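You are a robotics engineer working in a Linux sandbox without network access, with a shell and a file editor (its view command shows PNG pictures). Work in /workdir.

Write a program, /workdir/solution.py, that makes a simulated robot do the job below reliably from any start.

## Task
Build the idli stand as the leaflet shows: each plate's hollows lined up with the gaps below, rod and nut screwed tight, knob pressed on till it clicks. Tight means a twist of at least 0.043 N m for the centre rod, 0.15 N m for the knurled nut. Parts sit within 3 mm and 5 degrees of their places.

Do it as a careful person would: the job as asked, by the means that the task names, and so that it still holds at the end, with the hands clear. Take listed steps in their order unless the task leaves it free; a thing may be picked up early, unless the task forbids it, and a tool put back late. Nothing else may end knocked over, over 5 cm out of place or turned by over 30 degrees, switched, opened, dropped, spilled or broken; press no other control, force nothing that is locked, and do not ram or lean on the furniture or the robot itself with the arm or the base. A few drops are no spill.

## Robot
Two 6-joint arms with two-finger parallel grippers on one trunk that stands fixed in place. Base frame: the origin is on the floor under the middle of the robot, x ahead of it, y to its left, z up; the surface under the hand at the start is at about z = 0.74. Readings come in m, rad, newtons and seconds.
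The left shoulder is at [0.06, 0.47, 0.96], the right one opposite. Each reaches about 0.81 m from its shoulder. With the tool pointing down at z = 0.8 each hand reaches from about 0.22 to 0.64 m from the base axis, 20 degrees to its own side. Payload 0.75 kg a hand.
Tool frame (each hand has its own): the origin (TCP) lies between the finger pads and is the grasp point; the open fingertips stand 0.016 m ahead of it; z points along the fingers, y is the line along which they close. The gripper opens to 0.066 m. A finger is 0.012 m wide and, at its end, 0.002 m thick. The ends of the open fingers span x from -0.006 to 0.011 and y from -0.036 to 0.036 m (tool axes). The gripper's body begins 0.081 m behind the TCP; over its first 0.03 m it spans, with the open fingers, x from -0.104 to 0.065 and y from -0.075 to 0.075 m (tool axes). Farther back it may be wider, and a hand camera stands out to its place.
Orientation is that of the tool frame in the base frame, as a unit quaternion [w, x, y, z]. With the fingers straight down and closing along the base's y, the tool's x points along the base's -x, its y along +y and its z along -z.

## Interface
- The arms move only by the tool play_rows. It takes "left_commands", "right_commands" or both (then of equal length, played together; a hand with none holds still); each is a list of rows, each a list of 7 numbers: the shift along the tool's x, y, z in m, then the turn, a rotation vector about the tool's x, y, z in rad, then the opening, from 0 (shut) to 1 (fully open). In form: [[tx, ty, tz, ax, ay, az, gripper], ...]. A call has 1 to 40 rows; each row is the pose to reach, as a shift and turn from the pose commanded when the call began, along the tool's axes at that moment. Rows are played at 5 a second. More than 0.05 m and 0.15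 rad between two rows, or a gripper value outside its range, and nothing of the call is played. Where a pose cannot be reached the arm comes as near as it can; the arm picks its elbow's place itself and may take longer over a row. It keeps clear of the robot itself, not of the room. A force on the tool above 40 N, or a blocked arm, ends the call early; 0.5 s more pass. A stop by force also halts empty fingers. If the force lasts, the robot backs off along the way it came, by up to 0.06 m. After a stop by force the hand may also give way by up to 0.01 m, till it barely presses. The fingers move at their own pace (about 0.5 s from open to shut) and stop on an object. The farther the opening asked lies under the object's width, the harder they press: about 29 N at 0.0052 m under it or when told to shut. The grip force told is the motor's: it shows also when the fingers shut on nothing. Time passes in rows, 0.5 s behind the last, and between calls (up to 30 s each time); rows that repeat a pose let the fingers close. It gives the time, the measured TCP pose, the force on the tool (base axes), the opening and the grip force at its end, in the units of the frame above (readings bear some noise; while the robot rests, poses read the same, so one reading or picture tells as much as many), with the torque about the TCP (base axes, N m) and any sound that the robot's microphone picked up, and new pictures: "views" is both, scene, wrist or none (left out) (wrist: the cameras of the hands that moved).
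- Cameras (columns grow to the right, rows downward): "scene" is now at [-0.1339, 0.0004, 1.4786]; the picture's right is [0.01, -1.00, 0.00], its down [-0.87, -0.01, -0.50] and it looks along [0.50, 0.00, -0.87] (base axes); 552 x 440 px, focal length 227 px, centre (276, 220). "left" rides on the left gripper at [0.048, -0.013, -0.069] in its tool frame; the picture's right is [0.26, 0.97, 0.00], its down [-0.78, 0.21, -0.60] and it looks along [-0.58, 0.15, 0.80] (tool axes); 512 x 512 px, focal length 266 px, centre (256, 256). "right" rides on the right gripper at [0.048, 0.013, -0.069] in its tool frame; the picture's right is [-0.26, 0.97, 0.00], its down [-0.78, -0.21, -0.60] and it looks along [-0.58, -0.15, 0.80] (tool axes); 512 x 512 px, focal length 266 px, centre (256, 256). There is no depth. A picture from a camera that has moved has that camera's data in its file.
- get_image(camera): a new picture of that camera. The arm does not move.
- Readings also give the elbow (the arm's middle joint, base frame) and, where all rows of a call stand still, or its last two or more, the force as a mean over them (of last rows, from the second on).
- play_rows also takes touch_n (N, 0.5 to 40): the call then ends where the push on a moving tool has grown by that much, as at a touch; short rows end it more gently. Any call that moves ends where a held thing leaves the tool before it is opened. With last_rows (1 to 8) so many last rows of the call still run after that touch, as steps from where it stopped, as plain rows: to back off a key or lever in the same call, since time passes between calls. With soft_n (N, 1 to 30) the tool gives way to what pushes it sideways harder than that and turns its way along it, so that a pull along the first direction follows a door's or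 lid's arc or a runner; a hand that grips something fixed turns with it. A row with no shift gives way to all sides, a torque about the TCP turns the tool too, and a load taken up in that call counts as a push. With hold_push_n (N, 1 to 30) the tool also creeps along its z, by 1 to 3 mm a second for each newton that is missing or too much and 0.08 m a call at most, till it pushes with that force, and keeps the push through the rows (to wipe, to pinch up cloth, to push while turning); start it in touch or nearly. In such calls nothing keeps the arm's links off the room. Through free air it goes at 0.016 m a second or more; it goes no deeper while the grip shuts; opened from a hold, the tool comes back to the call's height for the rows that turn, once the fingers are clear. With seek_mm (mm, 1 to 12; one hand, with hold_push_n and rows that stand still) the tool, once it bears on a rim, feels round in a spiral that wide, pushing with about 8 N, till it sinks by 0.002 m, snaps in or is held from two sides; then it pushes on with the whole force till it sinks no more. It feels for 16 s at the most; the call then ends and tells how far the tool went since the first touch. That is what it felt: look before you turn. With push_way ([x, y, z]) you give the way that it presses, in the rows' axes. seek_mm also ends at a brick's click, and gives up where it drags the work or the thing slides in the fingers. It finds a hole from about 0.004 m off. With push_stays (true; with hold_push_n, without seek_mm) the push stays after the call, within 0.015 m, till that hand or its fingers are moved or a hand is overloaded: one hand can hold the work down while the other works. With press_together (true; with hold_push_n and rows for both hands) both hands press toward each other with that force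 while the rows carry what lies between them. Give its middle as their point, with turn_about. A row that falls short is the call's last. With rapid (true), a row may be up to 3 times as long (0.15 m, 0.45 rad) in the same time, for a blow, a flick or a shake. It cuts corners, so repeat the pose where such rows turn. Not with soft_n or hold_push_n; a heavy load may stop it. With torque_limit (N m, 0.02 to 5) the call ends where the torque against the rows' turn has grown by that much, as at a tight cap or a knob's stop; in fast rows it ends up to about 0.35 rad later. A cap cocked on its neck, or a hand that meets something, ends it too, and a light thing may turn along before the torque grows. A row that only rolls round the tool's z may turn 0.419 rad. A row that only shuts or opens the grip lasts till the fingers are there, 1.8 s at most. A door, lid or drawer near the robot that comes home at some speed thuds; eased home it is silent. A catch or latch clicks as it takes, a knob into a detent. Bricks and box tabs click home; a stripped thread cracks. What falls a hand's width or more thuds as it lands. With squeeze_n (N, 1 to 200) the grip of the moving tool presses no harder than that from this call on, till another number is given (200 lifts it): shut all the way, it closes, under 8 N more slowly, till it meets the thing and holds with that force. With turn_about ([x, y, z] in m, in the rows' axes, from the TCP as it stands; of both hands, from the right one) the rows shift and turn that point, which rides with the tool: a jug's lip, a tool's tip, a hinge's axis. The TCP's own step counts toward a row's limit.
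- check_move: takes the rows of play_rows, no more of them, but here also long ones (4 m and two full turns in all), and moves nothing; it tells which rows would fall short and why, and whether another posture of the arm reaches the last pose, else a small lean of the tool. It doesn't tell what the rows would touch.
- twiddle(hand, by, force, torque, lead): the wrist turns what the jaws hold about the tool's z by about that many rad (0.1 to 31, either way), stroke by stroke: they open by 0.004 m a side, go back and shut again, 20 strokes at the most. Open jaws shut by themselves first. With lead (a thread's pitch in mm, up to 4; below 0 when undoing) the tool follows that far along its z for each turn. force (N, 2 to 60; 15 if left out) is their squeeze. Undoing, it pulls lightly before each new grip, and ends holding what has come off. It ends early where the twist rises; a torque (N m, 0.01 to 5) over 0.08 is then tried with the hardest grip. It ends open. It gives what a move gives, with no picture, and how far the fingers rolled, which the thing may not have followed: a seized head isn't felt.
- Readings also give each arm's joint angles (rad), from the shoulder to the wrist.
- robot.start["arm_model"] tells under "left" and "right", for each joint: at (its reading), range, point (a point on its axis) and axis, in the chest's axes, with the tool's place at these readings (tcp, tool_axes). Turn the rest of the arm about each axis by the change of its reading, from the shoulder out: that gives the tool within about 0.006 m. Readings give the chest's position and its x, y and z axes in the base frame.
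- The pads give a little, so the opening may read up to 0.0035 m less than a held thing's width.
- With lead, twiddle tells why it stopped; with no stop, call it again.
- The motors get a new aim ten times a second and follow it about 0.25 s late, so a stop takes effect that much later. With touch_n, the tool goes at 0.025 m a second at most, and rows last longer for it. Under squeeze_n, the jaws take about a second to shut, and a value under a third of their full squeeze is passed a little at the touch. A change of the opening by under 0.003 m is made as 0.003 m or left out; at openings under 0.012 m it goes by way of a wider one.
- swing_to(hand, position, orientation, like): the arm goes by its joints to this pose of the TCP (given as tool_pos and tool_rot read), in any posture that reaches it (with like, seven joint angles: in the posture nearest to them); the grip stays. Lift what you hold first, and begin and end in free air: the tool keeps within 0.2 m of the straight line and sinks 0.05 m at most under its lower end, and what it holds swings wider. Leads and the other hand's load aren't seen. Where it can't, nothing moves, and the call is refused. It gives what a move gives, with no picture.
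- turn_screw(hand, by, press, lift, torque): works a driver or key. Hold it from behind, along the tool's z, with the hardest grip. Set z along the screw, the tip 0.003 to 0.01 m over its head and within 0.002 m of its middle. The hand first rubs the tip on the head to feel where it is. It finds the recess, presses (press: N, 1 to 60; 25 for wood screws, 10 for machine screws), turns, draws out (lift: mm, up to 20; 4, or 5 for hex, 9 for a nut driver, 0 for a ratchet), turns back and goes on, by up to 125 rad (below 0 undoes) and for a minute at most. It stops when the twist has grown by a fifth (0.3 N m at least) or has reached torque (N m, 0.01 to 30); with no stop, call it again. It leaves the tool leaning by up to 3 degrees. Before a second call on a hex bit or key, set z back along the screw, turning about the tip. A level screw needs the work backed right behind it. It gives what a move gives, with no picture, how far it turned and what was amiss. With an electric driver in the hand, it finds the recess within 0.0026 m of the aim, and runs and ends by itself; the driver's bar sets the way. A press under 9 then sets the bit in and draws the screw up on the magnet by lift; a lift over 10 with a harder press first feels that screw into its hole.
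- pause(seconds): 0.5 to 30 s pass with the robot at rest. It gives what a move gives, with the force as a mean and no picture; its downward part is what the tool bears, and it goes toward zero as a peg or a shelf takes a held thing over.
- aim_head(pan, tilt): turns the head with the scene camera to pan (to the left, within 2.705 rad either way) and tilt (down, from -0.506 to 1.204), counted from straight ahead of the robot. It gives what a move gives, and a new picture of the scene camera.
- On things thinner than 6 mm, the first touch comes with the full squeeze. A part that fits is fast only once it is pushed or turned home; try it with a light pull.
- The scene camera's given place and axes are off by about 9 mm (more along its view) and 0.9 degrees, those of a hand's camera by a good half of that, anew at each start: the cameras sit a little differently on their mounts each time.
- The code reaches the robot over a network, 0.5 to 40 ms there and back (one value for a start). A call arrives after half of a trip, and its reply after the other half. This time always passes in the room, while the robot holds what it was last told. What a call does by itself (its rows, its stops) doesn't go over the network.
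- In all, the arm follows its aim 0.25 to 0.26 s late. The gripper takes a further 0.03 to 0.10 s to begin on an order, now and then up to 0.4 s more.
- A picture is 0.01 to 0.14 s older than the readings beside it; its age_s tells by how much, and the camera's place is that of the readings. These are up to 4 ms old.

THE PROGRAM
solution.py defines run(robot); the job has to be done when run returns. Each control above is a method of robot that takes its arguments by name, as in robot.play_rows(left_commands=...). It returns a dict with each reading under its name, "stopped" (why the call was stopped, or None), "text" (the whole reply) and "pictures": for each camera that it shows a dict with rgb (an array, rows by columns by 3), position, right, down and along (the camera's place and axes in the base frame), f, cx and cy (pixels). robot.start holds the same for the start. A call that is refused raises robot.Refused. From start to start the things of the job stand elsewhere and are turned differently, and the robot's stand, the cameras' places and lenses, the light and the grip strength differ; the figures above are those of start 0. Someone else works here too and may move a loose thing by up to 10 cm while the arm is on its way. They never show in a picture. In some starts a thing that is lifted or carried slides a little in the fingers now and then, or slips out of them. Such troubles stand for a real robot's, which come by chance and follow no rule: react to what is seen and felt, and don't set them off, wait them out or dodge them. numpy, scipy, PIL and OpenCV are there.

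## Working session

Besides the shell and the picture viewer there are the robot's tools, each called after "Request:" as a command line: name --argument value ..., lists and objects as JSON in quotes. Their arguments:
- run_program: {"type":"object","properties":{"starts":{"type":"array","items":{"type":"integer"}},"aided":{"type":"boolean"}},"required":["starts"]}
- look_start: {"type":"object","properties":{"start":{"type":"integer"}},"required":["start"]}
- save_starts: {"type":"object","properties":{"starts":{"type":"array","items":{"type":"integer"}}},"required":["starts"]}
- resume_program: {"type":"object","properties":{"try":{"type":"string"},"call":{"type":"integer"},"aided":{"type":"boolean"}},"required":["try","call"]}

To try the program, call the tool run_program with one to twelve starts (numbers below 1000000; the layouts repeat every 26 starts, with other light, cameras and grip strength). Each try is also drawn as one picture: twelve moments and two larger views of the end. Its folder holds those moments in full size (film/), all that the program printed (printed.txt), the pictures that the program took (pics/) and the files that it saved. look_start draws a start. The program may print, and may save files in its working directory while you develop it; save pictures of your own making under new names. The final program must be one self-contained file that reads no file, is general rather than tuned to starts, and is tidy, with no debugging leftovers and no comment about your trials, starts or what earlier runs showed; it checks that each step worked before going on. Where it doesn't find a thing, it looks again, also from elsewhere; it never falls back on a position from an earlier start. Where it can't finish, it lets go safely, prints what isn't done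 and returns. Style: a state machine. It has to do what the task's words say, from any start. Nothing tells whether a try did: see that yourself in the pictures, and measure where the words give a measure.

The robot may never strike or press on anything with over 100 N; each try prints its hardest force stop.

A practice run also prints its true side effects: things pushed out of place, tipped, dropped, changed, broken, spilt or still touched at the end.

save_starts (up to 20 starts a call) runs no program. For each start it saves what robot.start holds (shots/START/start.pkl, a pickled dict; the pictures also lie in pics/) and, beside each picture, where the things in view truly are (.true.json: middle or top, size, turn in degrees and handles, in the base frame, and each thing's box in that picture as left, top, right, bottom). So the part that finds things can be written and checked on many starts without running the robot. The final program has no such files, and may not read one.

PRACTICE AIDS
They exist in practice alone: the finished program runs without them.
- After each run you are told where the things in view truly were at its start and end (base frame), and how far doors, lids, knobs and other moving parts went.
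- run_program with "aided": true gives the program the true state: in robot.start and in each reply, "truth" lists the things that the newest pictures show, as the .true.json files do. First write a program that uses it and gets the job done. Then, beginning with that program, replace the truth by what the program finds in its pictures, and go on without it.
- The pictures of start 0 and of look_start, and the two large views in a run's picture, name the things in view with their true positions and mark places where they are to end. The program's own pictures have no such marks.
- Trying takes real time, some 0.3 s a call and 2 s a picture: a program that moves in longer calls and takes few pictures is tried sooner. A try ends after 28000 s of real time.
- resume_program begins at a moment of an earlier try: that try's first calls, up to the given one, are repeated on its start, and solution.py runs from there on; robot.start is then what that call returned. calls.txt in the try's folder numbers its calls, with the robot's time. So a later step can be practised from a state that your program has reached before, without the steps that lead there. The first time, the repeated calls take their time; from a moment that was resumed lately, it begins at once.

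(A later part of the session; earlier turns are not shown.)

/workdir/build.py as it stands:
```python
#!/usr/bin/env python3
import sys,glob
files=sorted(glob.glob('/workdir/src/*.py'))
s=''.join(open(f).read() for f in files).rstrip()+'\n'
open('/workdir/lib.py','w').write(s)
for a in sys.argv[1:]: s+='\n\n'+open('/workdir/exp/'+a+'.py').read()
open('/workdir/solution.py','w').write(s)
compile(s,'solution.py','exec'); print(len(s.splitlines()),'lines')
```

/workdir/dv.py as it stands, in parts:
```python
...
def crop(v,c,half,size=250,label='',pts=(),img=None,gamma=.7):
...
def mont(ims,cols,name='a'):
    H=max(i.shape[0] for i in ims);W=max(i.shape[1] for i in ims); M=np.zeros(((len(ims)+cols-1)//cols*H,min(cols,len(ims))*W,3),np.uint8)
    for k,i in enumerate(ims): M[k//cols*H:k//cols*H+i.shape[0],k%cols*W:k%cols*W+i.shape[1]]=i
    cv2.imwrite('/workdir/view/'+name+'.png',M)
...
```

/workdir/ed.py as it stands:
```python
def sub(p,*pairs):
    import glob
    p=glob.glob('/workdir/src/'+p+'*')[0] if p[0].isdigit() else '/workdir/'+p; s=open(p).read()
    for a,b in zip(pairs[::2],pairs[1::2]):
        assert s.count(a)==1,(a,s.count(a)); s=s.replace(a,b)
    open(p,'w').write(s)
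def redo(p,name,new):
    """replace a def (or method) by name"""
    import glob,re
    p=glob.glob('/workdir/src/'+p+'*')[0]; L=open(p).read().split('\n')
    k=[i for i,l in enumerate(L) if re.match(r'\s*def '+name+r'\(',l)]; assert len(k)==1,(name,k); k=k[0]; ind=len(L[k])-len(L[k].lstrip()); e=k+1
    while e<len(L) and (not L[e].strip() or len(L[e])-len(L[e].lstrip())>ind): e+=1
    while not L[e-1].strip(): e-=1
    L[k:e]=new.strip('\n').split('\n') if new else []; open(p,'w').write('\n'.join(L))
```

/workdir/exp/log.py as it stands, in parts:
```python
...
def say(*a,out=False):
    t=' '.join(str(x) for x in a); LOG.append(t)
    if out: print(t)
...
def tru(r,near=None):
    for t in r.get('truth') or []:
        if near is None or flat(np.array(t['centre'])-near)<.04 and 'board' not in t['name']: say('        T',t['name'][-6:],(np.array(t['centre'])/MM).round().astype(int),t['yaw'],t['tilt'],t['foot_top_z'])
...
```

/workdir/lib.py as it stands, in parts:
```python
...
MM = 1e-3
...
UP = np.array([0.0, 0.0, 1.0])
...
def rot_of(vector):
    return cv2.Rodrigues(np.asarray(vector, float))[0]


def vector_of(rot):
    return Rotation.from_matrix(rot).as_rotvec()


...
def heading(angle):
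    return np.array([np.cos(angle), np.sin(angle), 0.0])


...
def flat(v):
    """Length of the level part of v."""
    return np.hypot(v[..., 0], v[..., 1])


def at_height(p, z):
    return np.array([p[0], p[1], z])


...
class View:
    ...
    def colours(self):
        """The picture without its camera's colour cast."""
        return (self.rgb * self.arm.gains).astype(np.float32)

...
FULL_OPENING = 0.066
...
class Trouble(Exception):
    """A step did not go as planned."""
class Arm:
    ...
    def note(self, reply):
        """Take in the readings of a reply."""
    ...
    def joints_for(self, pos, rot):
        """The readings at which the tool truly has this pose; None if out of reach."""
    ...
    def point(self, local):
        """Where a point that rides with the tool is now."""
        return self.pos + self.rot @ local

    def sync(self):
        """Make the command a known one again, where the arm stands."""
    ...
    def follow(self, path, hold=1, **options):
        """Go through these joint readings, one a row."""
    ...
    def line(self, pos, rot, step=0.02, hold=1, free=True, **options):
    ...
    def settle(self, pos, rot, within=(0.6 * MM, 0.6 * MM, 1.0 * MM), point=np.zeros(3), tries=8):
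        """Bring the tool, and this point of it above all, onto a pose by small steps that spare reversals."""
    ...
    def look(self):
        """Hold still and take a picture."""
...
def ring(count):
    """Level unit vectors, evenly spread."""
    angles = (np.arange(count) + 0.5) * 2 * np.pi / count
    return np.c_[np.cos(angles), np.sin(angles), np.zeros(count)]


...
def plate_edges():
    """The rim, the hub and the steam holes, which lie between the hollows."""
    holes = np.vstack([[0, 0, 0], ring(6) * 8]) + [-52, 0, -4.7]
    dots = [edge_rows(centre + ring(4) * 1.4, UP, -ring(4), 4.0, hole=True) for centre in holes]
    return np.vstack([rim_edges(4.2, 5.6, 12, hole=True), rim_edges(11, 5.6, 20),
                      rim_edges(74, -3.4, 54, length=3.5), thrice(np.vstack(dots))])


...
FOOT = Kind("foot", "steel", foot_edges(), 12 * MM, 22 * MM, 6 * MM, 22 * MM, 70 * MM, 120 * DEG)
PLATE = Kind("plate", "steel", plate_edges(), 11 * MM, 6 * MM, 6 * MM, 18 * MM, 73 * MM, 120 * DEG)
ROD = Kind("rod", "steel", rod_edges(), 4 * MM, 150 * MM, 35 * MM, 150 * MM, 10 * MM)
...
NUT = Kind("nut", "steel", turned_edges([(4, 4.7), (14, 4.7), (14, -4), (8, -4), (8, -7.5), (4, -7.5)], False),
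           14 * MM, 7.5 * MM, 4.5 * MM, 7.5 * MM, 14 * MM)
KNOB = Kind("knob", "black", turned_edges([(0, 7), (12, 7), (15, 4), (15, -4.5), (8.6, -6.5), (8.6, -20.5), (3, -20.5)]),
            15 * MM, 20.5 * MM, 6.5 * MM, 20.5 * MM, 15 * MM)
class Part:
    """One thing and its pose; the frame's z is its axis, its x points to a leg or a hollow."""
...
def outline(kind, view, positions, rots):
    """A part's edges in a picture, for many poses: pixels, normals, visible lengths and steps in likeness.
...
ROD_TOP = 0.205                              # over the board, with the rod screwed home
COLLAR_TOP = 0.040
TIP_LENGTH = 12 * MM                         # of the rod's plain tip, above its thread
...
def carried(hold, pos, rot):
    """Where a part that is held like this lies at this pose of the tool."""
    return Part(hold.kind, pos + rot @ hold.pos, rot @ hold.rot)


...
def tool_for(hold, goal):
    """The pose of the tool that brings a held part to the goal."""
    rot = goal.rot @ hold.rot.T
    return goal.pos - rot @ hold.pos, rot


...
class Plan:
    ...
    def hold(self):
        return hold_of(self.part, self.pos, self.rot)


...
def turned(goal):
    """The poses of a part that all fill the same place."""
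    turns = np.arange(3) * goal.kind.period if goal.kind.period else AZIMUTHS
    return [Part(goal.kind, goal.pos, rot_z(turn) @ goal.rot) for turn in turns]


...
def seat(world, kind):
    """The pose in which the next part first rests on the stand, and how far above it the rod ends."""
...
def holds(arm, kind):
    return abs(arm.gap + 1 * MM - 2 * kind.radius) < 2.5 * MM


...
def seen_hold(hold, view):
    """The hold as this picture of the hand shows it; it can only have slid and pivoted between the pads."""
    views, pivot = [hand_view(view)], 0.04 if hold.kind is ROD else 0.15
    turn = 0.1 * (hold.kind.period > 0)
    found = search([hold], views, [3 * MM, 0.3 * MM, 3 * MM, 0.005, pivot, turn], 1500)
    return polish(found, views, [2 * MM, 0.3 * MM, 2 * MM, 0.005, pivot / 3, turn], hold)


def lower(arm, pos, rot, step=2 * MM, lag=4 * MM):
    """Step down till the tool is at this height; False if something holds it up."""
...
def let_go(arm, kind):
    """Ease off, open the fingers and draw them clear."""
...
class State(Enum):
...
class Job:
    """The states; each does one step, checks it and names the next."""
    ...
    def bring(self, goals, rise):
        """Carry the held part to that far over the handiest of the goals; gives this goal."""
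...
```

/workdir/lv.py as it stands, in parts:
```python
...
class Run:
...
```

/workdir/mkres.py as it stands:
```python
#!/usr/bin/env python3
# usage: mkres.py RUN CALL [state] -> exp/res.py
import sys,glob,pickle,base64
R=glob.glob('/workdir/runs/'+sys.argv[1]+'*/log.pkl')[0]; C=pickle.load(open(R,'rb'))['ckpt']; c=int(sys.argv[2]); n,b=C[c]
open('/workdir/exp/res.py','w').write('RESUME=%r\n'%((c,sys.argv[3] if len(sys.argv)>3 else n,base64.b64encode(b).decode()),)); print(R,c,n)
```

```bash
cd /workdir && python3 - <<'E'
from ed import *
redo('20','send','''
    def send(self, poses, **options):
        """Play commanded poses as rows, split where they are too long."""
        steps = [self.command]
        for pos, rot in poses:
            p0, r0 = steps[-1]
            shift, turn = np.linalg.norm(pos - p0), vector_of(r0.T @ rot)
            most = 0.41 if shift + flat(turn) < 1e-6 else 0.14
            count = int(max(shift / 0.047, np.linalg.norm(turn) / most)) + 1
            steps += [(p0 + (pos - p0) * t, r0 @ rot_of(turn * t)) for t in np.arange(1, count) / count] + [(pos, rot)]
        for first in range(1, len(steps), 40):
            pos, rot = self.command
            rows = [[*(rot.T @ (p - pos)).tolist(), *vector_of(rot.T @ r).tolist(),
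                     float(np.clip(self.opening / FULL_OPENING, 0, 1))] for p, r in steps[first:first + 40]]
            reply = self.note(self.robot.play_rows(**{self.side + "_commands": rows}, **options))
            self.command = steps[first:first + 40][-1]
            if reply["stopped"]:
                self.sync()
                break
        return reply
''')
E
./build.py log v res
```

```text
1732 lines
```

Request:
resume_program --try "027_start5" --call 111 --aided true

```text
start 5: the program ran to its end; ended at 798 s after 317 calls; force stops 0; side effects: idli spacer1 is still touched; idli spacer1 does not stay where it was left; picture: runs/029_start5/film.png
truly, at the start (base frame, m): three-legged stand foot middle [0.522, 0.0, 0.766], turned -90.0 degrees; idli plate middle [0.581, 0.35, 0.764], turned -80.0 degrees; spacer sleeve middle [0.34, 0.187, 0.759], turned 167.0 degrees; idli plate middle [0.409, 0.345, 0.764], turned -15.0 degrees; spacer sleeve middle [0.444, -0.112, 0.759], turned -3.0 degrees; idli plate middle [0.57, 0.175, 0.764], turned -50.0 degrees; spacer sleeve middle [0.354, -0.219, 0.759], turned -42.0 degrees; idli plate middle [0.631, -0.293, 0.764], turned 26.0 degrees; spacer sleeve middle [0.45, -0.182, 0.759], turned -5.0 degrees; idli plate middle [0.409, -0.345, 0.764], turned -65.0 degrees; spacer sleeve middle [0.407, -0.041, 0.759], turned -14.0 degrees; wide washer middle [0.495, -0.135, 0.763], turned -90.0 degrees; centre rod middle [0.395, 0.125, 0.845], turned -90.0 degrees; knurled nut middle [0.338, -0.009, 0.758], turned -13.0 degrees; black lifting knob middle [0.552, -0.125, 0.765], turned -114.0 degrees; green work board middle [0.495, 0.0, 0.755], turned -90.0 degrees
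truly, at the end (base frame, m): idli plate middle [0.436, 0.079, 0.791], turned 38.0 degrees; idli plate middle [0.409, 0.345, 0.764], turned -15.0 degrees; spacer sleeve middle [0.436, 0.08, 0.95], turned -85.0 degrees; idli plate middle [0.436, 0.08, 0.847], turned -81.0 degrees; spacer sleeve middle [0.354, -0.219, 0.759], turned -42.0 degrees; idli plate middle [0.435, 0.08, 0.819], turned 98.0 degrees; idli plate middle [0.409, -0.345, 0.764], turned -65.0 degrees; spacer sleeve middle [0.407, -0.041, 0.759], turned -14.0 degrees; centre rod middle [0.435, 0.08, 0.865], turned -94.0 degrees; knurled nut middle [0.338, -0.009, 0.758], turned -13.0 degrees; black lifting knob middle [0.552, -0.125, 0.765], turned -114.0 degrees; green work board middle [0.495, 0.0, 0.755], turned -90.0 degrees
  TROUBLE call 428 thread built 7: stuck on the shoulder
Traceback (most recent call last):
  File "solution.py", line 1721, in run
    j.run(State[RESUME[1].upper()])
    ~~~~~^^^^^^^^^^^^^^^^^^^^^^^^^^
  File "solution.py", line 1637, in run
    state = getattr(self, state.name.lower())()
  File "solution.py", line 1709, in new
    try: return old(j)
                ~~~^^^
  File "solution.py", line 1619, in thread
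    raise Trouble("stuck on the shoulder")
<run_path>.Trouble: stuck on the shoulder

END built 7 calls 428 pics 41 clock 798 cpu 60
```

```bash
cd /workdir && awk '/INSPECT built 2/,0' runs/029_start5/log.txt | grep -v "^        T" | cut -c1-130 | head -150
```

```text
360s call 184 INSPECT built 2
    pic 1 l
    stand foot [434.8  79.1 773.9] y68 m0.20
365s call 186 CHOOSE built 2
    plan left plate [580.7 347.5 770. ] y0 m0.00 pitch 0.91 cost 1.2 
365s call 186 PICK built 2
    pic 2 l
    saw plate [581.  349.6 769.9] y10 m0.29
    pic 3 l
    saw plate [581.  349.4 770.3] y10 m0.36
    settle [ 0.2 -1.  -0.2] 0.4deg
    settle [-0.3  0.4  0.9] 0.1deg
    grip 0 z783.0 F[-10.8  -1.1   4. ] Tz0.17 gap21.1 fg23.7
    pic 4 l
392s call 198 THREAD built 2
    pic 5 l
    settle [-0.6 -0.4  0.9] 0.3deg
    pic 6 l
    lower z971.7 True [-0.1 -0.6 -2.1] F[ 1.4 -1.1  2.5] Tz0.22 gap21.1 fg23.8
    lower z959.7 True [-0.  -0.3 -1.2] F[ 0.9 -1.3  2.7] Tz0.21 gap21.1 fg24.1
    lower z815.7 True [ 0.7 -0.6 -5.3] F[-6.3  9.9  4.7] Tz0.10 gap21.1 fg23.9
    lower z808.7 False [ 0.8 -0.7  1.6] F[-5.8 11.8  7. ] Tz-0.05 gap21.1 fg23.8
    grip 37 z810.4 F[-0.  -0.6 -1. ] Tz0.11 gap37.4 fg0.0
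430s call 225 INSPECT built 3
    pic 7 l
    stand plate [435.7  78.3 797.8] y128 m0.07
437s call 227 CHOOSE built 3
    plan left sleeve [340.7 185.5 759.4] y0 m0.00 pitch 0.91 cost 1.7 
437s call 227 PICK built 3
    pic 8 l
    saw sleeve [340.8 185.7 759.3] y58 t8@123 m0.37
    pic 9 l
    saw sleeve [340.1 186.9 759.6] y0 m0.49
    settle [-0.6  1.4 -0.4] 0.4deg
    settle [-0.4  0.2 -0.4] 0.3deg
    grip 0 z772.1 F[ 0.3 -0.4 -0.8] Tz0.11 gap15.2 fg23.6
    pic 10 l
474s call 240 THREAD built 3
    pic 11 l
    settle [-0.6 -0.1  0.3] 0.4deg
    pic 12 l
    lower z973.0 True [ 0.1  0.2 -0.1] F[ 2.6 -2.2  2.3] Tz-0.15 gap15.2 fg23.8
    lower z961.0 True [ 0.3  0.2 -3.8] F[ 1.6 -1.4  3. ] Tz-0.14 gap15.2 fg23.8
    lower z829.0 True [-0.   0.2 -6.6] F[-12.8   7.6   4.2] Tz-0.10 gap15.2 fg24.0
    lower z822.0 False [0.1 0.1 0.3] F[-8.5  6.6  5.2] Tz-0.06 gap15.2 fg24.7
    grip 31 z821.6 F[-3.3  1.8 -0.6] Tz0.06 gap31.1 fg0.1
512s call 265 INSPECT built 4
    pic 13 l
    stand plate [435.8  78.  797.7] y128 m0.19
519s call 267 CHOOSE built 4
    plan right plate [ 632.7 -292.5  770. ] y0 m0.00 pitch 0.91 cost 1.2 
519s call 267 PICK built 4
    pic 14 r
    stand plate [435.8  78.4 797.4] y128 m0.52
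    travel miss [ 2.9 -4.4 -0.3]
    pic 15 r
    saw plate [ 631.1 -293.6  769.8] y116 m0.71
    pic 16 r
    saw plate [ 631.1 -293.6  769.6] y116 m0.63
    settle [-1.3 -0.5 -0. ] 0.4deg
    settle [ 0.3  0.2 -0.1] 0.6deg
    grip 0 z782.9 F[1.3 1.6 2.8] Tz-0.20 gap21.1 fg23.5
    pic 17 r
559s call 282 THREAD built 4
    travel miss [-1.5  1.9 -7.7]
    pic 18 r
    settle [-0.1 -0.3 -0.2] 0.6deg
    pic 19 r
    lower z972.3 True [-0.2  0.1 -1.3] F[0.7 1.8 3.3] Tz-0.19 gap21.1 fg24.1
    lower z960.3 True [-0.1  0.7 -1.6] F[0.8 1.5 2.6] Tz-0.16 gap21.1 fg23.8
    lower z843.3 True [ 0.2  0.6 -3.2] F[-1.5 -3.6  2.8] Tz-0.20 gap21.1 fg24.6
    lower z836.3 False [-0.   0.8  3.1] F[-0.5 -1.4  3.4] Tz-0.21 gap21.1 fg23.8
    grip 37 z838.6 F[ 1.7  5.  -2.4] Tz-0.10 gap37.0 fg0.1
597s call 314 INSPECT built 5
    pic 20 r
    stand plate [435.6  78.9 825.1] y-172 m0.52
602s call 316 CHOOSE built 5
    plan right sleeve [ 448.7 -182.5  759.4] y0 m0.00 pitch 0.78 cost 1.6 
602s call 316 PICK built 5
    pic 21 r
    saw sleeve [ 450.  -182.6  759.4] y0 m0.47
    pic 22 r
    saw sleeve [ 450.1 -182.4  759.5] y-0 m0.58
    settle [-1.1  0.9  0.8] 0.5deg
    settle [0.  0.3 0.1] 0.2deg
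    grip 0 z771.4 F[ 1.2 -0.1  3.3] Tz0.02 gap14.4 fg23.6
    pic 23 r
628s call 326 THREAD built 5
    pic 24 r
    settle [-0.1 -0.1  0.9] 0.2deg
    pic 25 r
    lower z972.4 True [-0.2  0.8 -0.6] F[2.8 2.9 3.6] Tz0.10 gap14.4 fg24.3
    lower z960.4 True [ 1.   0.7 -1.1] F[0.9 1.6 4.3] Tz0.13 gap14.4 fg24.2
    lower z855.4 True [ 0.4  0.6 -5. ] F[-1.1 -1.5  5.9] Tz0.12 gap14.4 fg23.5
    lower z848.4 False [0.4 0.6 2. ] F[-2.6 -4.7  7.4] Tz0.20 gap14.4 fg24.2
    grip 31 z851.5 F[0.5 0.4 0.9] Tz0.10 gap31.4 fg0.0
657s call 348 INSPECT built 6
    pic 26 r
    stand plate [435.4  79.  825.1] y-172 m0.45
660s call 350 CHOOSE built 6
    plan left plate [570.7 173.5 770. ] y0 m0.00 pitch 0.91 cost 1.2 
660s call 350 PICK built 6
    pic 27 l
    stand plate [435.2  79.1 825.4] y-172 m0.15
    pic 28 l
    saw plate [570.1 174.8 770. ] y40 m0.31
    pic 29 l
    saw plate [569.9 174.7 770.2] y40 m0.40
    settle [-0.3 -0.5 -0.3] 0.2deg
    settle [ 0.5 -0.   0.8] 0.3deg
    grip 0 z783.0 F[-2.4  1.1  3.8] Tz0.04 gap21.1 fg23.7
    pic 30 l
698s call 365 THREAD built 6
    pic 31 l
    settle [-0.5  0.1  0.1] 0.6deg
    pic 32 l
    lower z971.8 True [-0.2  0.8 -0.7] F[ 1.6 -0.6  2.9] Tz-0.10 gap21.1 fg24.2
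    lower z959.8 True [-0.   0.7 -1.2] F[ 2.  -0.6  2.5] Tz-0.15 gap21.1 fg24.0
    lower z869.8 True [ 0.9  0.3 -3.4] F[1.3 0.2 4.7] Tz-0.13 gap21.1 fg24.1
    lower z862.8 False [0.9 0.3 3.7] F[-0.4  0.5 -2. ] Tz0.17 gap21.1 fg23.9
    grip 37 z866.1 F[-3.   1.8 -0.5] Tz0.05 gap37.4 fg0.0
724s call 387 INSPECT built 7
    pic 33 l
    stand plate [435.9  78.7 852.7] y9 m0.15
731s call 389 CHOOSE built 7
    plan right sleeve [ 442.7 -112.5  759.4] y0 m0.00 pitch 0.65 cost 1.6 
731s call 389 PICK built 7
    pic 34 r
    stand plate [436.2  79.5 852.8] y9 m0.59
    pic 35 r
    saw sleeve [ 444.2 -112.4  759.4] y-0 m0.54
    pic 36 r
    saw sleeve [ 444.1 -112.4  759.5] y0 m0.61
    settle [1.5 0.5 1.4] 0.7deg
    settle [ 0.4  0.1 -0.3] 0.5deg
    grip 0 z772.3 F[5.  2.6 4.7] Tz0.10 gap14.8 fg23.5
    pic 37 r
772s call 406 THREAD built 7
    pic 38 r
    settle [ 0.3 -0.   0.7] 0.7deg
    pic 39 r
    lower z973.4 True [-0.7  0.6 -1. ] F[0.3 1.9 2.7] Tz0.03 gap14.8 fg24.3
    lower z961.4 False [0.5 0.9 3.9] F[4.2 4.7 7.3] Tz0.00 gap14.8 fg24.6
    pic 40 r
  TROUBLE call 428 thread built 7: stuck on the shoulder
Traceback (most recent call last):
  File "solution.py", line 1721, in run
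    j.run(State[RESUME[1].upper()])
    ~~~~~^^^^^^^^^^^^^^^^^^^^^^^^^^
  File "solution.py", line 1637, in run
```

```bash
cd /workdir && grep "^        T" runs/029_start5/log.txt | tail -5; cat > t.py <<'E'
from lv import *
r=Run('029'); ims=[]
for n in (5,6,11,12,24,25,38,39,40):
    v=r[n]; j=v.job; p=carried(j.hold,*v.tool); rod=j.world.built[1]; rod=Part(ROD,at_height(rod.pos,.957-.0355))
    P=[]
    for x in (p,rod):
        px,nn,L,st=outline(x.kind,v,x.pos[None],x.rot[None]); P.append(px[0][L[0]>0])
    ims.append(crop(v,(p.pos+at_height(rod.pos,.95))/2,.04 if n not in(5,6) else .06,400,str(n),P,img=(255*np.clip(v.colours()/230.,0,1)**.6)*(1-.0*v.hidden[...,None]) +v.hidden[...,None]*np.array([0,0,25])))
mont(ims,3)
E
rm -f view/a.png; python3 t.py
```

```text
        T d foot [423  78 766] -82.0 0 [0.752, 0.78]
        T  plate [436  79 791] 38.0 0 [0.779, 0.803]
        T  plate [436  80 847] -81.0 0 [0.835, 0.859]
        T  plate [435  79 819] 98.0 0 [0.807, 0.831]
        T re rod [435  80 865] -94.0 0 [0.772, 0.957]
```

View /workdir/view/a.png

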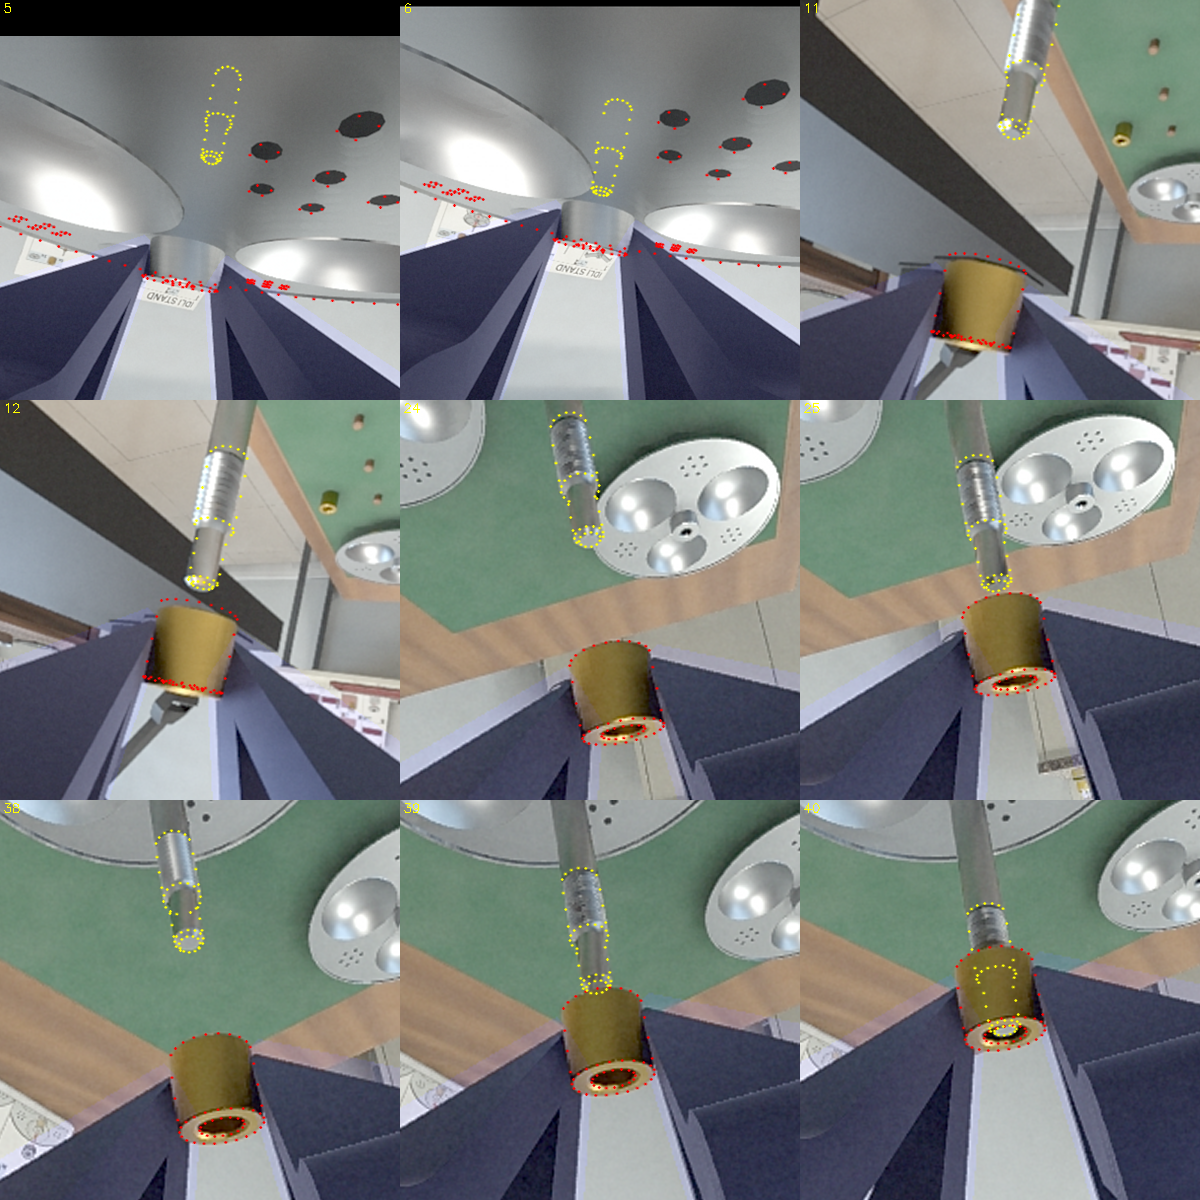

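```bash
cd /workdir
python3 - <<'E'
from ed import *
sub('35','plate_edges(), 11 * MM, 6 * MM, 6 * MM','plate_edges(), 11 * MM, 7 * MM, 6 * MM')
sub('45','COLLAR_TOP = 0.040','COLLAR_TOP = 0.038')
E
cat > exp/e2.py <<'E'
def stir(arm,pos,rot,r,turns=1,n=8):
    path=[arm.joints_for(pos+r*min(1,(k+1)/3)*heading(2*np.pi*k/n),rot) for k in range(n*turns)]+[arm.joints_for(pos,rot)]
    arm.follow(path)
def thread(j):
    arm,world,kind=j.plan.arm,j.world,j.hold.kind
    target,rise=seat(world,kind); goal=j.bring(turned(target),rise+30*MM); pos,rot=tool_for(j.hold,goal); top=pos+rise*UP
    rng=np.random.default_rng(1)
    for k in range(16):
        off=heading(k*2.4)*[1,1.5,2,2.5][k%4]*MM; p=top+off
        arm.line(p+7*MM*UP,rot,step=.01); arm.settle(p+6*MM*UP,rot,point=j.hold.pos); e=(arm.point(j.hold.pos)-goal.pos)[:2]/MM; t=f'{e} |{np.hypot(*e):.1f}|'
        for name,d in (('tip',4),('sh',16)):
            ok=lower(arm,p-d*MM*UP,rot,step=3*MM); t+=f' {name} {ok}'
            for r in (1,1.5,2.2):
                if ok: break
                z=arm.pos[2]; stir(arm,at_height(p,z-4*MM),rot,r*MM); ok=arm.pos[2]<z-2*MM; t+=f' stir{r}:{(arm.pos[2]-z)/MM:.1f}'
            if not ok: break
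        say(t,'gap%.1f'%(arm.gap/MM),out=True)
        if not holds(arm,kind): break
    arm.look(); tru(arm.reply,pos); raise Halt
Job.thread=thread
E
./mkres.py 029 406; ./build.py log v res e2
```

```text
/workdir/runs/029_start5/log.pkl 406 thread
1754 lines
```

Request:
resume_program --try "029_start5" --call 406

```text
start 5: the program ran to its end; ended at 1028 s after 224 calls; force stops 0; side effects: idli spacer1 is still touched; picture: runs/030_start5/film.png
truly, at the start (base frame, m): three-legged stand foot middle [0.522, 0.0, 0.766], turned -90.0 degrees; idli plate middle [0.581, 0.35, 0.764], turned -80.0 degrees; spacer sleeve middle [0.34, 0.187, 0.759], turned 167.0 degrees; idli plate middle [0.409, 0.345, 0.764], turned -15.0 degrees; spacer sleeve middle [0.444, -0.112, 0.759], turned -3.0 degrees; idli plate middle [0.57, 0.175, 0.764], turned -50.0 degrees; spacer sleeve middle [0.354, -0.219, 0.759], turned -42.0 degrees; idli plate middle [0.631, -0.293, 0.764], turned 26.0 degrees; spacer sleeve middle [0.45, -0.182, 0.759], turned -5.0 degrees; idli plate middle [0.409, -0.345, 0.764], turned -65.0 degrees; spacer sleeve middle [0.407, -0.041, 0.759], turned -14.0 degrees; wide washer middle [0.495, -0.135, 0.763], turned -90.0 degrees; centre rod middle [0.395, 0.125, 0.845], turned -90.0 degrees; knurled nut middle [0.338, -0.009, 0.758], turned -13.0 degrees; black lifting knob middle [0.552, -0.125, 0.765], turned -114.0 degrees; green work board middle [0.495, 0.0, 0.755], turned -90.0 degrees
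truly, at the end (base frame, m): three-legged stand foot middle [0.425, 0.078, 0.766], turned -80.0 degrees; idli plate middle [0.438, 0.08, 0.791], turned 40.0 degrees; idli plate middle [0.409, 0.345, 0.764], turned -15.0 degrees; spacer sleeve middle [0.436, 0.077, 0.964], turned -81.0 degrees; idli plate middle [0.437, 0.079, 0.847], turned -80.0 degrees; spacer sleeve middle [0.354, -0.219, 0.759], turned -42.0 degrees; idli plate middle [0.437, 0.079, 0.819], turned 100.0 degrees; spacer sleeve middle [0.437, 0.079, 0.839], turned -54.0 degrees; idli plate middle [0.409, -0.345, 0.764], turned -65.0 degrees; spacer sleeve middle [0.407, -0.041, 0.759], turned -14.0 degrees; centre rod middle [0.437, 0.08, 0.865], turned -92.0 degrees; knurled nut middle [0.338, -0.009, 0.758], turned -13.0 degrees; black lifting knob middle [0.552, -0.125, 0.765], turned -114.0 degrees; green work board middle [0.495, 0.0, 0.755], turned -90.0 degrees
[0.5 0.4] |0.7| tip True sh True gap14.8
[-1.1  0.4] |1.2| tip True sh False stir1:-6.0 gap14.8
[-0.3 -2. ] |2.0| tip True sh True gap14.8
[2.1 2.3] |3.1| tip False stir1:-0.9 stir1.5:-4.1 sh False stir1:-2.8 gap14.8
[-1.5 -0.7] |1.6| tip True sh False stir1:-2.9 gap14.8
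[ 0.9 -0.9] |1.3| tip False stir1:-3.9 sh False stir1:-4.3 gap14.8
[-0.5  2.5] |2.5| tip True sh True gap14.8
[-0.7 -1.6] |1.7| tip False stir1:-4.9 sh False stir1:-4.0 gap14.8
[ 1.  -0.3] |1.1| tip False stir1:-5.0 sh False stir1:-3.4 gap14.8
[-0.9  0.3] |0.9| tip False stir1:-4.1 sh False stir1:-5.1 gap14.8
[ 0.6 -2.2] |2.2| tip False stir1:-3.2 sh False stir1:-2.9 gap14.8
[0.4 2.1] |2.1| tip False stir1:-0.9 stir1.5:-0.3 stir2.2:-4.4 sh False stir1:-0.4 stir1.5:-3.8 gap14.4
[-0.9 -0.9] |1.3| tip True sh True gap14.4
[1.3 0.2] |1.3| tip True sh True gap14.4
[-0.9  2.2] |2.4| tip True sh True gap14.4
[-0.7 -2.4] |2.5| tip False stir1:0.3 stir1.5:0.2 stir2.2:-0.4 gap14.4
END built 7 calls 630 pics 1 clock 1028 cpu 2
```

```bash
cd /workdir
python3 - <<'E'
from ed import *
redo('50','lower','''
def lower(arm, pos, rot, step=2 * MM, lag=4 * MM):
    """Step down till the tool is at this height; False if something holds it up."""
    z = arm.pos[2]
    while arm.pos[2] > pos[2] + 0.5 * MM:
        if arm.pos[2] - z > lag:
            return False
        z = min(max(z - step, pos[2]), z - 2 * MM)
        arm.line(at_height(pos, z), rot, step=max(step / 2, 4 * MM), free=False)
    return True


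def work_down(arm, pos, rot, step=3 * MM):
    """Lower a part on the rod; where it sits up on an edge, stir it in widening circles till it slips on."""
    for radius in np.array([1.0, 1.5, 2.2, 3.0, 1.5]) * MM:
        if lower(arm, pos, rot, step):
            return True
        centre = at_height(pos, arm.pos[2] - 4 * MM)
        circle = np.vstack([ring(8) * radius * np.minimum(np.arange(1, 9) / 3, 1)[:, None], np.zeros(3)])
        path = [arm.joints_for(centre + offset, rot) for offset in circle]
        arm.follow([q for q in path if q is not None])
    return lower(arm, pos, rot, step)
''')
redo('60','thread','''
    def thread(self):
        arm, world, kind = self.plan.arm, self.world, self.hold.kind
        target, rise = seat(world, kind)
        goal = self.bring(turned(target), rise + 25 * MM)
        self.hold = seen_hold(self.hold, arm.look())
        pos, rot = tool_for(self.hold, goal)
        arm.line(pos + (rise + 7 * MM) * UP, rot, step=0.012)
        arm.settle(pos + (rise + 6 * MM) * UP, rot, point=self.hold.pos - self.hold.axis * kind.below)
        if not work_down(arm, pos + (rise - 4 * MM) * UP, rot):
            arm.look()
            raise Trouble("stuck on the tip")
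        if kind is not KNOB and not work_down(arm, pos + max(rise - 30 * MM, 2 * MM) * UP, rot, 6 * MM):
            arm.look()
            raise Trouble("stuck on the shoulder")
        arm.look()
        if not lower(arm, pos + 4 * MM * UP, rot, step=25 * MM, lag=6 * MM) and kind is not KNOB:
            raise Trouble("stuck")
        lower(arm, pos - 2 * MM * UP, rot, step=3 * MM, lag=2 * MM)
        let_go(arm, kind)
        self.hold = None
        world.built.append(goal)
        return {NUT: State.SCREW, KNOB: State.PRESS}.get(kind, State.INSPECT)
''')
E
./build.py log v res
```

```text
1744 lines
```

Request:
resume_program --try "029_start5" --call 406 --aided true

```text
start 5: the program ran to its end; ended at 788 s after 10 calls; force stops 0; side effects: idli spacer1 is still touched; picture: runs/031_start5/film.png
truly, at the start (base frame, m): three-legged stand foot middle [0.522, 0.0, 0.766], turned -90.0 degrees; idli plate middle [0.581, 0.35, 0.764], turned -80.0 degrees; spacer sleeve middle [0.34, 0.187, 0.759], turned 167.0 degrees; idli plate middle [0.409, 0.345, 0.764], turned -15.0 degrees; spacer sleeve middle [0.444, -0.112, 0.759], turned -3.0 degrees; idli plate middle [0.57, 0.175, 0.764], turned -50.0 degrees; spacer sleeve middle [0.354, -0.219, 0.759], turned -42.0 degrees; idli plate middle [0.631, -0.293, 0.764], turned 26.0 degrees; spacer sleeve middle [0.45, -0.182, 0.759], turned -5.0 degrees; idli plate middle [0.409, -0.345, 0.764], turned -65.0 degrees; spacer sleeve middle [0.407, -0.041, 0.759], turned -14.0 degrees; wide washer middle [0.495, -0.135, 0.763], turned -90.0 degrees; centre rod middle [0.395, 0.125, 0.845], turned -90.0 degrees; knurled nut middle [0.338, -0.009, 0.758], turned -13.0 degrees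; black lifting knob middle [0.552, -0.125, 0.765], turned -114.0 degrees; green work board middle [0.495, 0.0, 0.755], turned -90.0 degrees
truly, at the end (base frame, m): idli plate middle [0.436, 0.079, 0.791], turned 38.0 degrees; idli plate middle [0.409, 0.345, 0.764], turned -15.0 degrees; spacer sleeve middle [0.435, 0.078, 0.961], turned -85.0 degrees; idli plate middle [0.436, 0.08, 0.847], turned -81.0 degrees; idli plate middle [0.435, 0.079, 0.819], turned 98.0 degrees; idli plate middle [0.409, -0.345, 0.764], turned -65.0 degrees; centre rod middle [0.435, 0.08, 0.865], turned -94.0 degrees; knurled nut middle [0.338, -0.009, 0.758], turned -13.0 degrees; black lifting knob middle [0.552, -0.125, 0.765], turned -114.0 degrees; green work board middle [0.495, 0.0, 0.755], turned -90.0 degrees
 j.run(State[RESUME[1].upper()])
    ~~~~~^^^^^^^^^^^^^^^^^^^^^^^^^^
  File "solution.py", line 1649, in run
    state = getattr(self, state.name.lower())()
  File "solution.py", line 1721, in new
    try: return old(j)
                ~~~^^^
  File "solution.py", line 1625, in thread
    if not work_down(arm, pos + (rise - 4 * MM) * UP, rot):
           ~~~~~~~~~^^^^^^^^^^^^^^^^^^^^^^^^^^^^^^^^^^^^^^
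  File "solution.py", line 1362, in work_down
    if lower(arm, pos, rot, step):
       ~~~~~^^^^^^^^^^^^^^^^^^^^^
  File "solution.py", line 1694, in new
    r=old(*a,**k); f(r,*a,**k); return r
                   ~^^^^^^^^^^
TypeError: <lambda>() takes 4 positional arguments but 5 were given

END built 7 calls 416 pics 1 clock 788 cpu 1
```

```bash
cd /workdir && sed -i 's/lambda r,a,pos,rot,\*\*k:say(.    lower/lambda r,a,pos,rot,*x,**k:say('"'"'    lower/' exp/log.py && ./build.py log v res
```

```text
1744 lines
```

Request:
resume_program --try "029_start5" --call 406 --aided true

```text
start 5: the program ran to its end; ended at 1390 s after 371 calls; force stops 0; side effects: none; picture: runs/032_start5/film.png
truly, at the start (base frame, m): three-legged stand foot middle [0.522, 0.0, 0.766], turned -90.0 degrees; idli plate middle [0.581, 0.35, 0.764], turned -80.0 degrees; spacer sleeve middle [0.34, 0.187, 0.759], turned 167.0 degrees; idli plate middle [0.409, 0.345, 0.764], turned -15.0 degrees; spacer sleeve middle [0.444, -0.112, 0.759], turned -3.0 degrees; idli plate middle [0.57, 0.175, 0.764], turned -50.0 degrees; spacer sleeve middle [0.354, -0.219, 0.759], turned -42.0 degrees; idli plate middle [0.631, -0.293, 0.764], turned 26.0 degrees; spacer sleeve middle [0.45, -0.182, 0.759], turned -5.0 degrees; idli plate middle [0.409, -0.345, 0.764], turned -65.0 degrees; spacer sleeve middle [0.407, -0.041, 0.759], turned -14.0 degrees; wide washer middle [0.495, -0.135, 0.763], turned -90.0 degrees; centre rod middle [0.395, 0.125, 0.845], turned -90.0 degrees; knurled nut middle [0.338, -0.009, 0.758], turned -13.0 degrees; black lifting knob middle [0.552, -0.125, 0.765], turned -114.0 degrees; green work board middle [0.495, 0.0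, 0.755], turned -90.0 degrees
truly, at the end (base frame, m): idli plate middle [0.437, 0.079, 0.791], turned 38.0 degrees; idli plate middle [0.437, 0.079, 0.903], turned -81.0 degrees; idli plate middle [0.437, 0.079, 0.847], turned -81.0 degrees; spacer sleeve middle [0.436, 0.079, 0.922], turned -122.0 degrees; idli plate middle [0.436, 0.079, 0.819], turned 98.0 degrees; idli plate middle [0.436, 0.08, 0.875], turned -144.0 degrees; wide washer middle [0.436, 0.079, 0.931], turned 19.0 degrees; centre rod middle [0.436, 0.08, 0.865], turned -94.0 degrees; knurled nut middle [0.436, 0.08, 0.938], turned -75.0 degrees; black lifting knob middle [0.436, 0.079, 0.961], turned -149.0 degrees; green work board middle [0.495, 0.0, 0.755], turned -90.0 degrees
END built 15 calls 777 pics 49 clock 1390 cpu 64
```

```bash
cd /workdir && grep -E "hold|False" runs/032_start5/log.txt | head -22 | cut -c1-110; awk '/INSPECT built 12/,0' runs/032_start5/log.txt | grep -v "^        T.*plate\|roll -5\|grip 38\|pic " | cut -c1-120 | head -120
```

```text
    hold [ 4.5 -0.1 13.2] by [-0.3 -0.1  0.7] [ 0.  -1.7  0. ] m0.35
    lower z877.8 False [-0.  -0.2  4.3] F[-3.5 -3.2  2.3] Tz0.05 gap14.8 fg24.3
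    hold [ 6.2 -0.1 13.4] by [ 0.2 -0.1 -0.1] [ 0.2  0.2 -0.1] m0.40
    lower z947.9 False [ 2.3  1.5 16.3] F[2.  4.6 4.3] Tz-0.05 gap20.7 fg23.9
    lower z892.9 False [0.3 0.8 2.3] F[-1.5 -1.3  5.7] Tz-0.16 gap20.7 fg23.5
    hold [ 3.7 -0.1 12.7] by [-0.9 -0.1  1.2] [-0.   1.6  0. ] m0.14
    lower z904.0 False [1.1 0.8 1.9] F[-0.6 -0.4  7.1] Tz-0.17 gap14.8 fg24.1
    hold [ 4.9  0.1 14.8] by [-0.2  0.1  0.1] [-0.1  0.2 -0.1] m0.46
    lower z922.6 False [ 0.9 -0.2  2.2] F[ 1.8 -3.1  9.6] Tz0.07 gap20.4 fg23.7
    hold [ 4.7 -0.1 12.7] by [-0.6 -0.1  0.1] [ 0.  -1.1  0. ] m0.38
    lower z933.5 False [-0.5 -0.1  1.5] F[2.1 3.5 4.9] Tz-0.01 gap14.4 fg24.6
    hold [ 3.1  0.1 12. ] by [-1.1  0.1 -0.6] [ 0.  -1.6 -0. ] m0.41
    lower z944.6 False [ 0.6  2.2 11.7] F[4.8 8.  7.7] Tz0.01 gap20.4 fg24.2
    lower z944.6 False [-0.3  1.   6.4] F[0.8 1.1 2.8] Tz-0.03 gap20.4 fg23.7
    lower z944.6 False [0.3 0.8 0.6] F[ 0.2 -0.3  3.8] Tz0.03 gap20.4 fg23.6
    lower z940.6 False [-1.1  0.6  3.6] F[-2.6 -3.9  3. ] Tz0.03 gap20.0 fg23.3
    hold [ 4.2  0.1 12.2] by [0.4 0.1 0. ] [0.  0.6 0. ] m0.40
    lower z963.1 False [ 1.2 -0.5  2.1] F[-0.3 -0.1  7.7] Tz-0.04 gap27.0 fg24.1
    hold [ 4.6 -0.1 12.4] by [-0.5 -0.1  0.2] [ 0.  -0.5  0. ] m0.53
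    lower z985.6 False [2.6 2.  2.4] F[ 3.5  5.1 11.8] Tz0.08 gap28.5 fg24.0
    lower z975.6 False [2.  2.2 3.8] F[ 4.9  4.6 11.2] Tz0.05 gap28.5 fg23.9
1069s call 588 INSPECT built 12
    stand plate [436.6  79.3 909.2] y9 m0.41
        T sleeve [435  80 923] -122.0 0 [0.915, 0.93]
        T re rod [435  80 865] -94.0 0 [0.772, 0.957]
1071s call 590 CHOOSE built 12
    plan right washer [ 494.9 -135.4  762.9] y0 m0.78 pitch 0.65 cost 1.1 
1071s call 590 PICK built 12
    saw washer [ 495.1 -135.6  762.9] y0 m0.63
    saw washer [ 495.1 -135.6  762.9] y0 m0.66
    settle [-0.5 -0.5 -0.4] 0.5deg
    settle [-0.1 -0.5 -0.4] 0.5deg
    grip 0 z775.5 F[-4.1 -6.5  2.9] Tz0.18 gap20.4 fg24.2
1094s call 600 THREAD built 12
    hold [ 3.1  0.1 12. ] by [-1.1  0.1 -0.6] [ 0.  -1.6 -0. ] m0.41
    settle [ 0.2 -1.2 -1.9] 0.7deg
    lower z965.6 True [ 0.6  1.1 -2.4] F[2.  4.1 3.3] Tz-0.01 gap20.4 fg23.9
    lower z944.6 False [ 0.6  2.2 11.7] F[4.8 8.  7.7] Tz0.01 gap20.4 fg24.2
    lower z944.6 False [-0.3  1.   6.4] F[0.8 1.1 2.8] Tz-0.03 gap20.4 fg23.7
    lower z944.6 False [0.3 0.8 0.6] F[ 0.2 -0.3  3.8] Tz0.03 gap20.4 fg23.6
    lower z944.6 True [-1.   0.5 -0.3] F[-4.9 -6.7  1.1] Tz0.01 gap20.0 fg24.1
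    lower z946.6 True [-1.1  0.5 -2.3] F[-4.5 -6.6  1.1] Tz0.03 gap20.0 fg23.8
    lower z940.6 False [-1.1  0.6  3.6] F[-2.6 -3.9  3. ] Tz0.03 gap20.0 fg23.3
    grip 37 z943.6 F[-0.  -0.3 -0.2] Tz-0.02 gap37.0 fg0.1
1138s call 633 INSPECT built 13
    stand plate [436.4  78.9 909.1] y9 m0.43
        T sleeve [435  79 923] -121.0 0 [0.915, 0.93]
        T washer [435  79 931] 20.0 0 [0.93, 0.932]
        T re rod [435  80 865] -94.0 0 [0.772, 0.957]
1140s call 635 CHOOSE built 13
    plan left nut [338.4  -9.  759.6] y0 m0.71 pitch 0.52 cost 0.4 
1140s call 635 PICK built 13
    stand plate [436.   78.8 909.2] y9 m0.28
        T sleeve [435  79 923] -121.0 0 [0.915, 0.93]
        T washer [435  79 931] 20.0 0 [0.93, 0.932]
        T re rod [435  80 865] -94.0 0 [0.772, 0.957]
    saw nut [338.1  -9.8 759.4] y-0 m0.78
    saw nut [338.5  -9.4 759.6] y0 m0.62
    settle [0.9 0.  1. ] 0.2deg
    settle [0.1 0.2 0.4] 0.4deg
    grip 0 z772.0 F[ 0.5 -1.1  4.7] Tz0.01 gap27.0 fg24.1
1184s call 653 THREAD built 13
    hold [ 4.2  0.1 12.2] by [0.4 0.1 0. ] [0.  0.6 0. ] m0.40
    settle [ 0.4  0.3 -0.9] 0.4deg
    lower z973.1 True [ 0.3  0.1 -1.4] F[-1.5  1.7  2.3] Tz-0.02 gap27.0 fg23.6
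    lower z967.1 True [ 0.4  0.  -0.3] F[ 0.4 -0.5  3.5] Tz-0.03 gap27.0 fg24.1
    lower z969.1 True [ 0.4  0.1 -2.6] F[ 0.4 -1.1  3.3] Tz-0.02 gap27.0 fg24.1
    lower z963.1 False [ 1.2 -0.5  2.1] F[-0.3 -0.1  7.7] Tz-0.04 gap27.0 fg24.1
    grip 43 z965.7 F[ 2.1 -1.8 -0.1] Tz-0.02 gap42.9 fg0.1
1211s call 677 SCREW built 14
    stand plate [436.1  78.6 909.3] y9 m0.28
        T sleeve [435  79 923] -121.0 0 [0.915, 0.93]
        T washer [435  79 931] 20.0 0 [0.93, 0.932]
        T re rod [435  79 865] -94.0 0 [0.772, 0.957]
        T ed nut [435  79 945] -56.0 0 [0.939, 0.952]
    settle [-0.5 -0.  -0.8] 0.2deg
    grip 0 z963.8 F[-1.7  1.3  3.5] Tz0.02 gap26.3 fg23.5
    roll 5.49 -> 2.79 [436.1  78.7 962.3] F[ 0.3  1.1 13.7] Tz0.01 gap26.3 fg24.3
    settle [0.3 0.2 0.9] 0.2deg
    grip 0 z963.4 F[ 4.9 -5.7 -0.9] Tz0.03 gap26.6 fg23.9
    roll 5.48 -> 2.79 [436.1  78.7 961.6] F[ 6.9 -5.8 17.6] Tz-0.01 gap27.0 fg24.0
    settle [ 0.5  0.2 -0.1] 0.5deg
    grip 0 z963.0 F[-6.5  7.2 -0.4] Tz-0.04 gap26.3 fg23.7
    roll 5.48 -> 2.79 [436.3  78.5 960.7] F[ 3.  -3.  13.9] Tz0.04 gap26.3 fg23.9
    settle [-0.   0.3  0.9] 0.7deg
    grip 0 z961.0 F[ 5.4 -6.1  0.3] Tz-0.06 gap26.6 fg23.9
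    roll 5.48 -> 2.79 [436.3  78.4 958.7] F[-7.2  8.2  5.9] Tz0.01 gap26.6 fg23.4
    settle [-0.2 -0.3 -0.4] 0.3deg
    grip 0 z961.3 F[ 7.6 -7.8 -0.4] Tz0.02 gap26.6 fg24.3
    roll 5.48 -> 2.79 [436.   78.7 959.8] F[-10.2   9.8   6.4] Tz-0.01 gap26.6 fg24.1
    settle [-0.3 -0.5 -1. ] 0.5deg
    grip 0 z959.5 F[ 14.1 -15.2   3.2] Tz-0.03 gap26.6 fg24.2
    roll 5.48 -> 2.79 [435.8  78.7 956.9] F[-2.1  4.   9.7] Tz-0.01 gap26.3 fg24.0
    settle [-0.1  0.3 -0.9] 0.5deg
    grip 0 z959.6 F[ 4.7 -5.1 -0.5] Tz0.02 gap26.6 fg23.7
      >> stopped in row 14 (left hand): the torque grew by the amount asked; the commanded pose is now the measured one
    roll 5.49 -> 2.63 [435.9  78.5 955.8] F[-2.7  2.6  0.7] Tz-0.03 gap26.3 fg24.5
    roll 0.30 -> 2.90 [436.5  78.3 955.2] F[-6.8  6.7  8.6] Tz0.20 gap26.3 fg24.1
    grip 43 z955.2 F[ 4.6 -5.2  2.3] Tz-0.02 gap43.3 fg0.2
1321s call 742 INSPECT built 14
    stand plate [436.1  78.5 909.2] y8 m0.05
        T sleeve [435  79 922] -122.0 0 [0.915, 0.93]
        T washer [436  79 931] 19.0 0 [0.93, 0.932]
        T re rod [436  79 865] -94.0 0 [0.772, 0.957]
        T ed nut [436  79 938] -75.0 0 [0.932, 0.944]
1327s call 744 CHOOSE built 14
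    plan right knob [ 551.8 -125.6  772.1] y-0 m0.41 pitch 0.78 cost 0.6 
1327s call 744 PICK built 14
    stand plate [436.3  78.8 908.9] y8 m0.37
        T sleeve [435  79 922] -122.0 0 [0.915, 0.93]
        T washer [436  79 931] 19.0 0 [0.93, 0.932]
        T re rod [436  79 865] -94.0 0 [0.772, 0.957]
        T ed nut [436  79 938] -75.0 0 [0.932, 0.944]
    saw knob [ 551.6 -125.5  772.4] y-0 m0.35
    saw knob [ 552.  -125.4  771.7] y-0 m0.37
    settle [ 0.6 -0.6  0.3] 0.2deg
    settle [-0.2  0.2  0.4] 0.5deg
    grip 0 z784.0 F[-10.2  -4.3   3.7] Tz0.20 gap28.5 fg24.3
1365s call 758 THREAD built 14
    travel miss [-2.9  2.9 -9.5]
    hold [ 4.6 -0.1 12.4] by [-0.5 -0.1  0.2] [ 0.  -0.5  0. ] m0.53
    settle [-0.6 -0.1  0.3] 0.2deg
    lower z985.6 False [2.6 2.  2.4] F[ 3.5  5.1 11.8] Tz0.08 gap28.5 fg24.0
    lower z985.6 True [ 0.2  1.  -0.9] F[ 9.1 12.3 -1.3] Tz0.09 gap28.5 fg23.9
    lower z981.6 True [ 0.7  1.5 -1.9] F[0.7 1.7 4.5] Tz0.10 gap28.5 fg24.0
    lower z975.6 False [2.  2.2 3.8] F[ 4.9  4.6 11.2] Tz0.05 gap28.5 fg23.9
    grip 45 z979.9 F[5.4 6.5 2.8] Tz0.06 gap45.5 fg0.1
1390s call 777 PRESS built 15
END built 15 calls 777 pics 49 clock 1390 cpu 64
```

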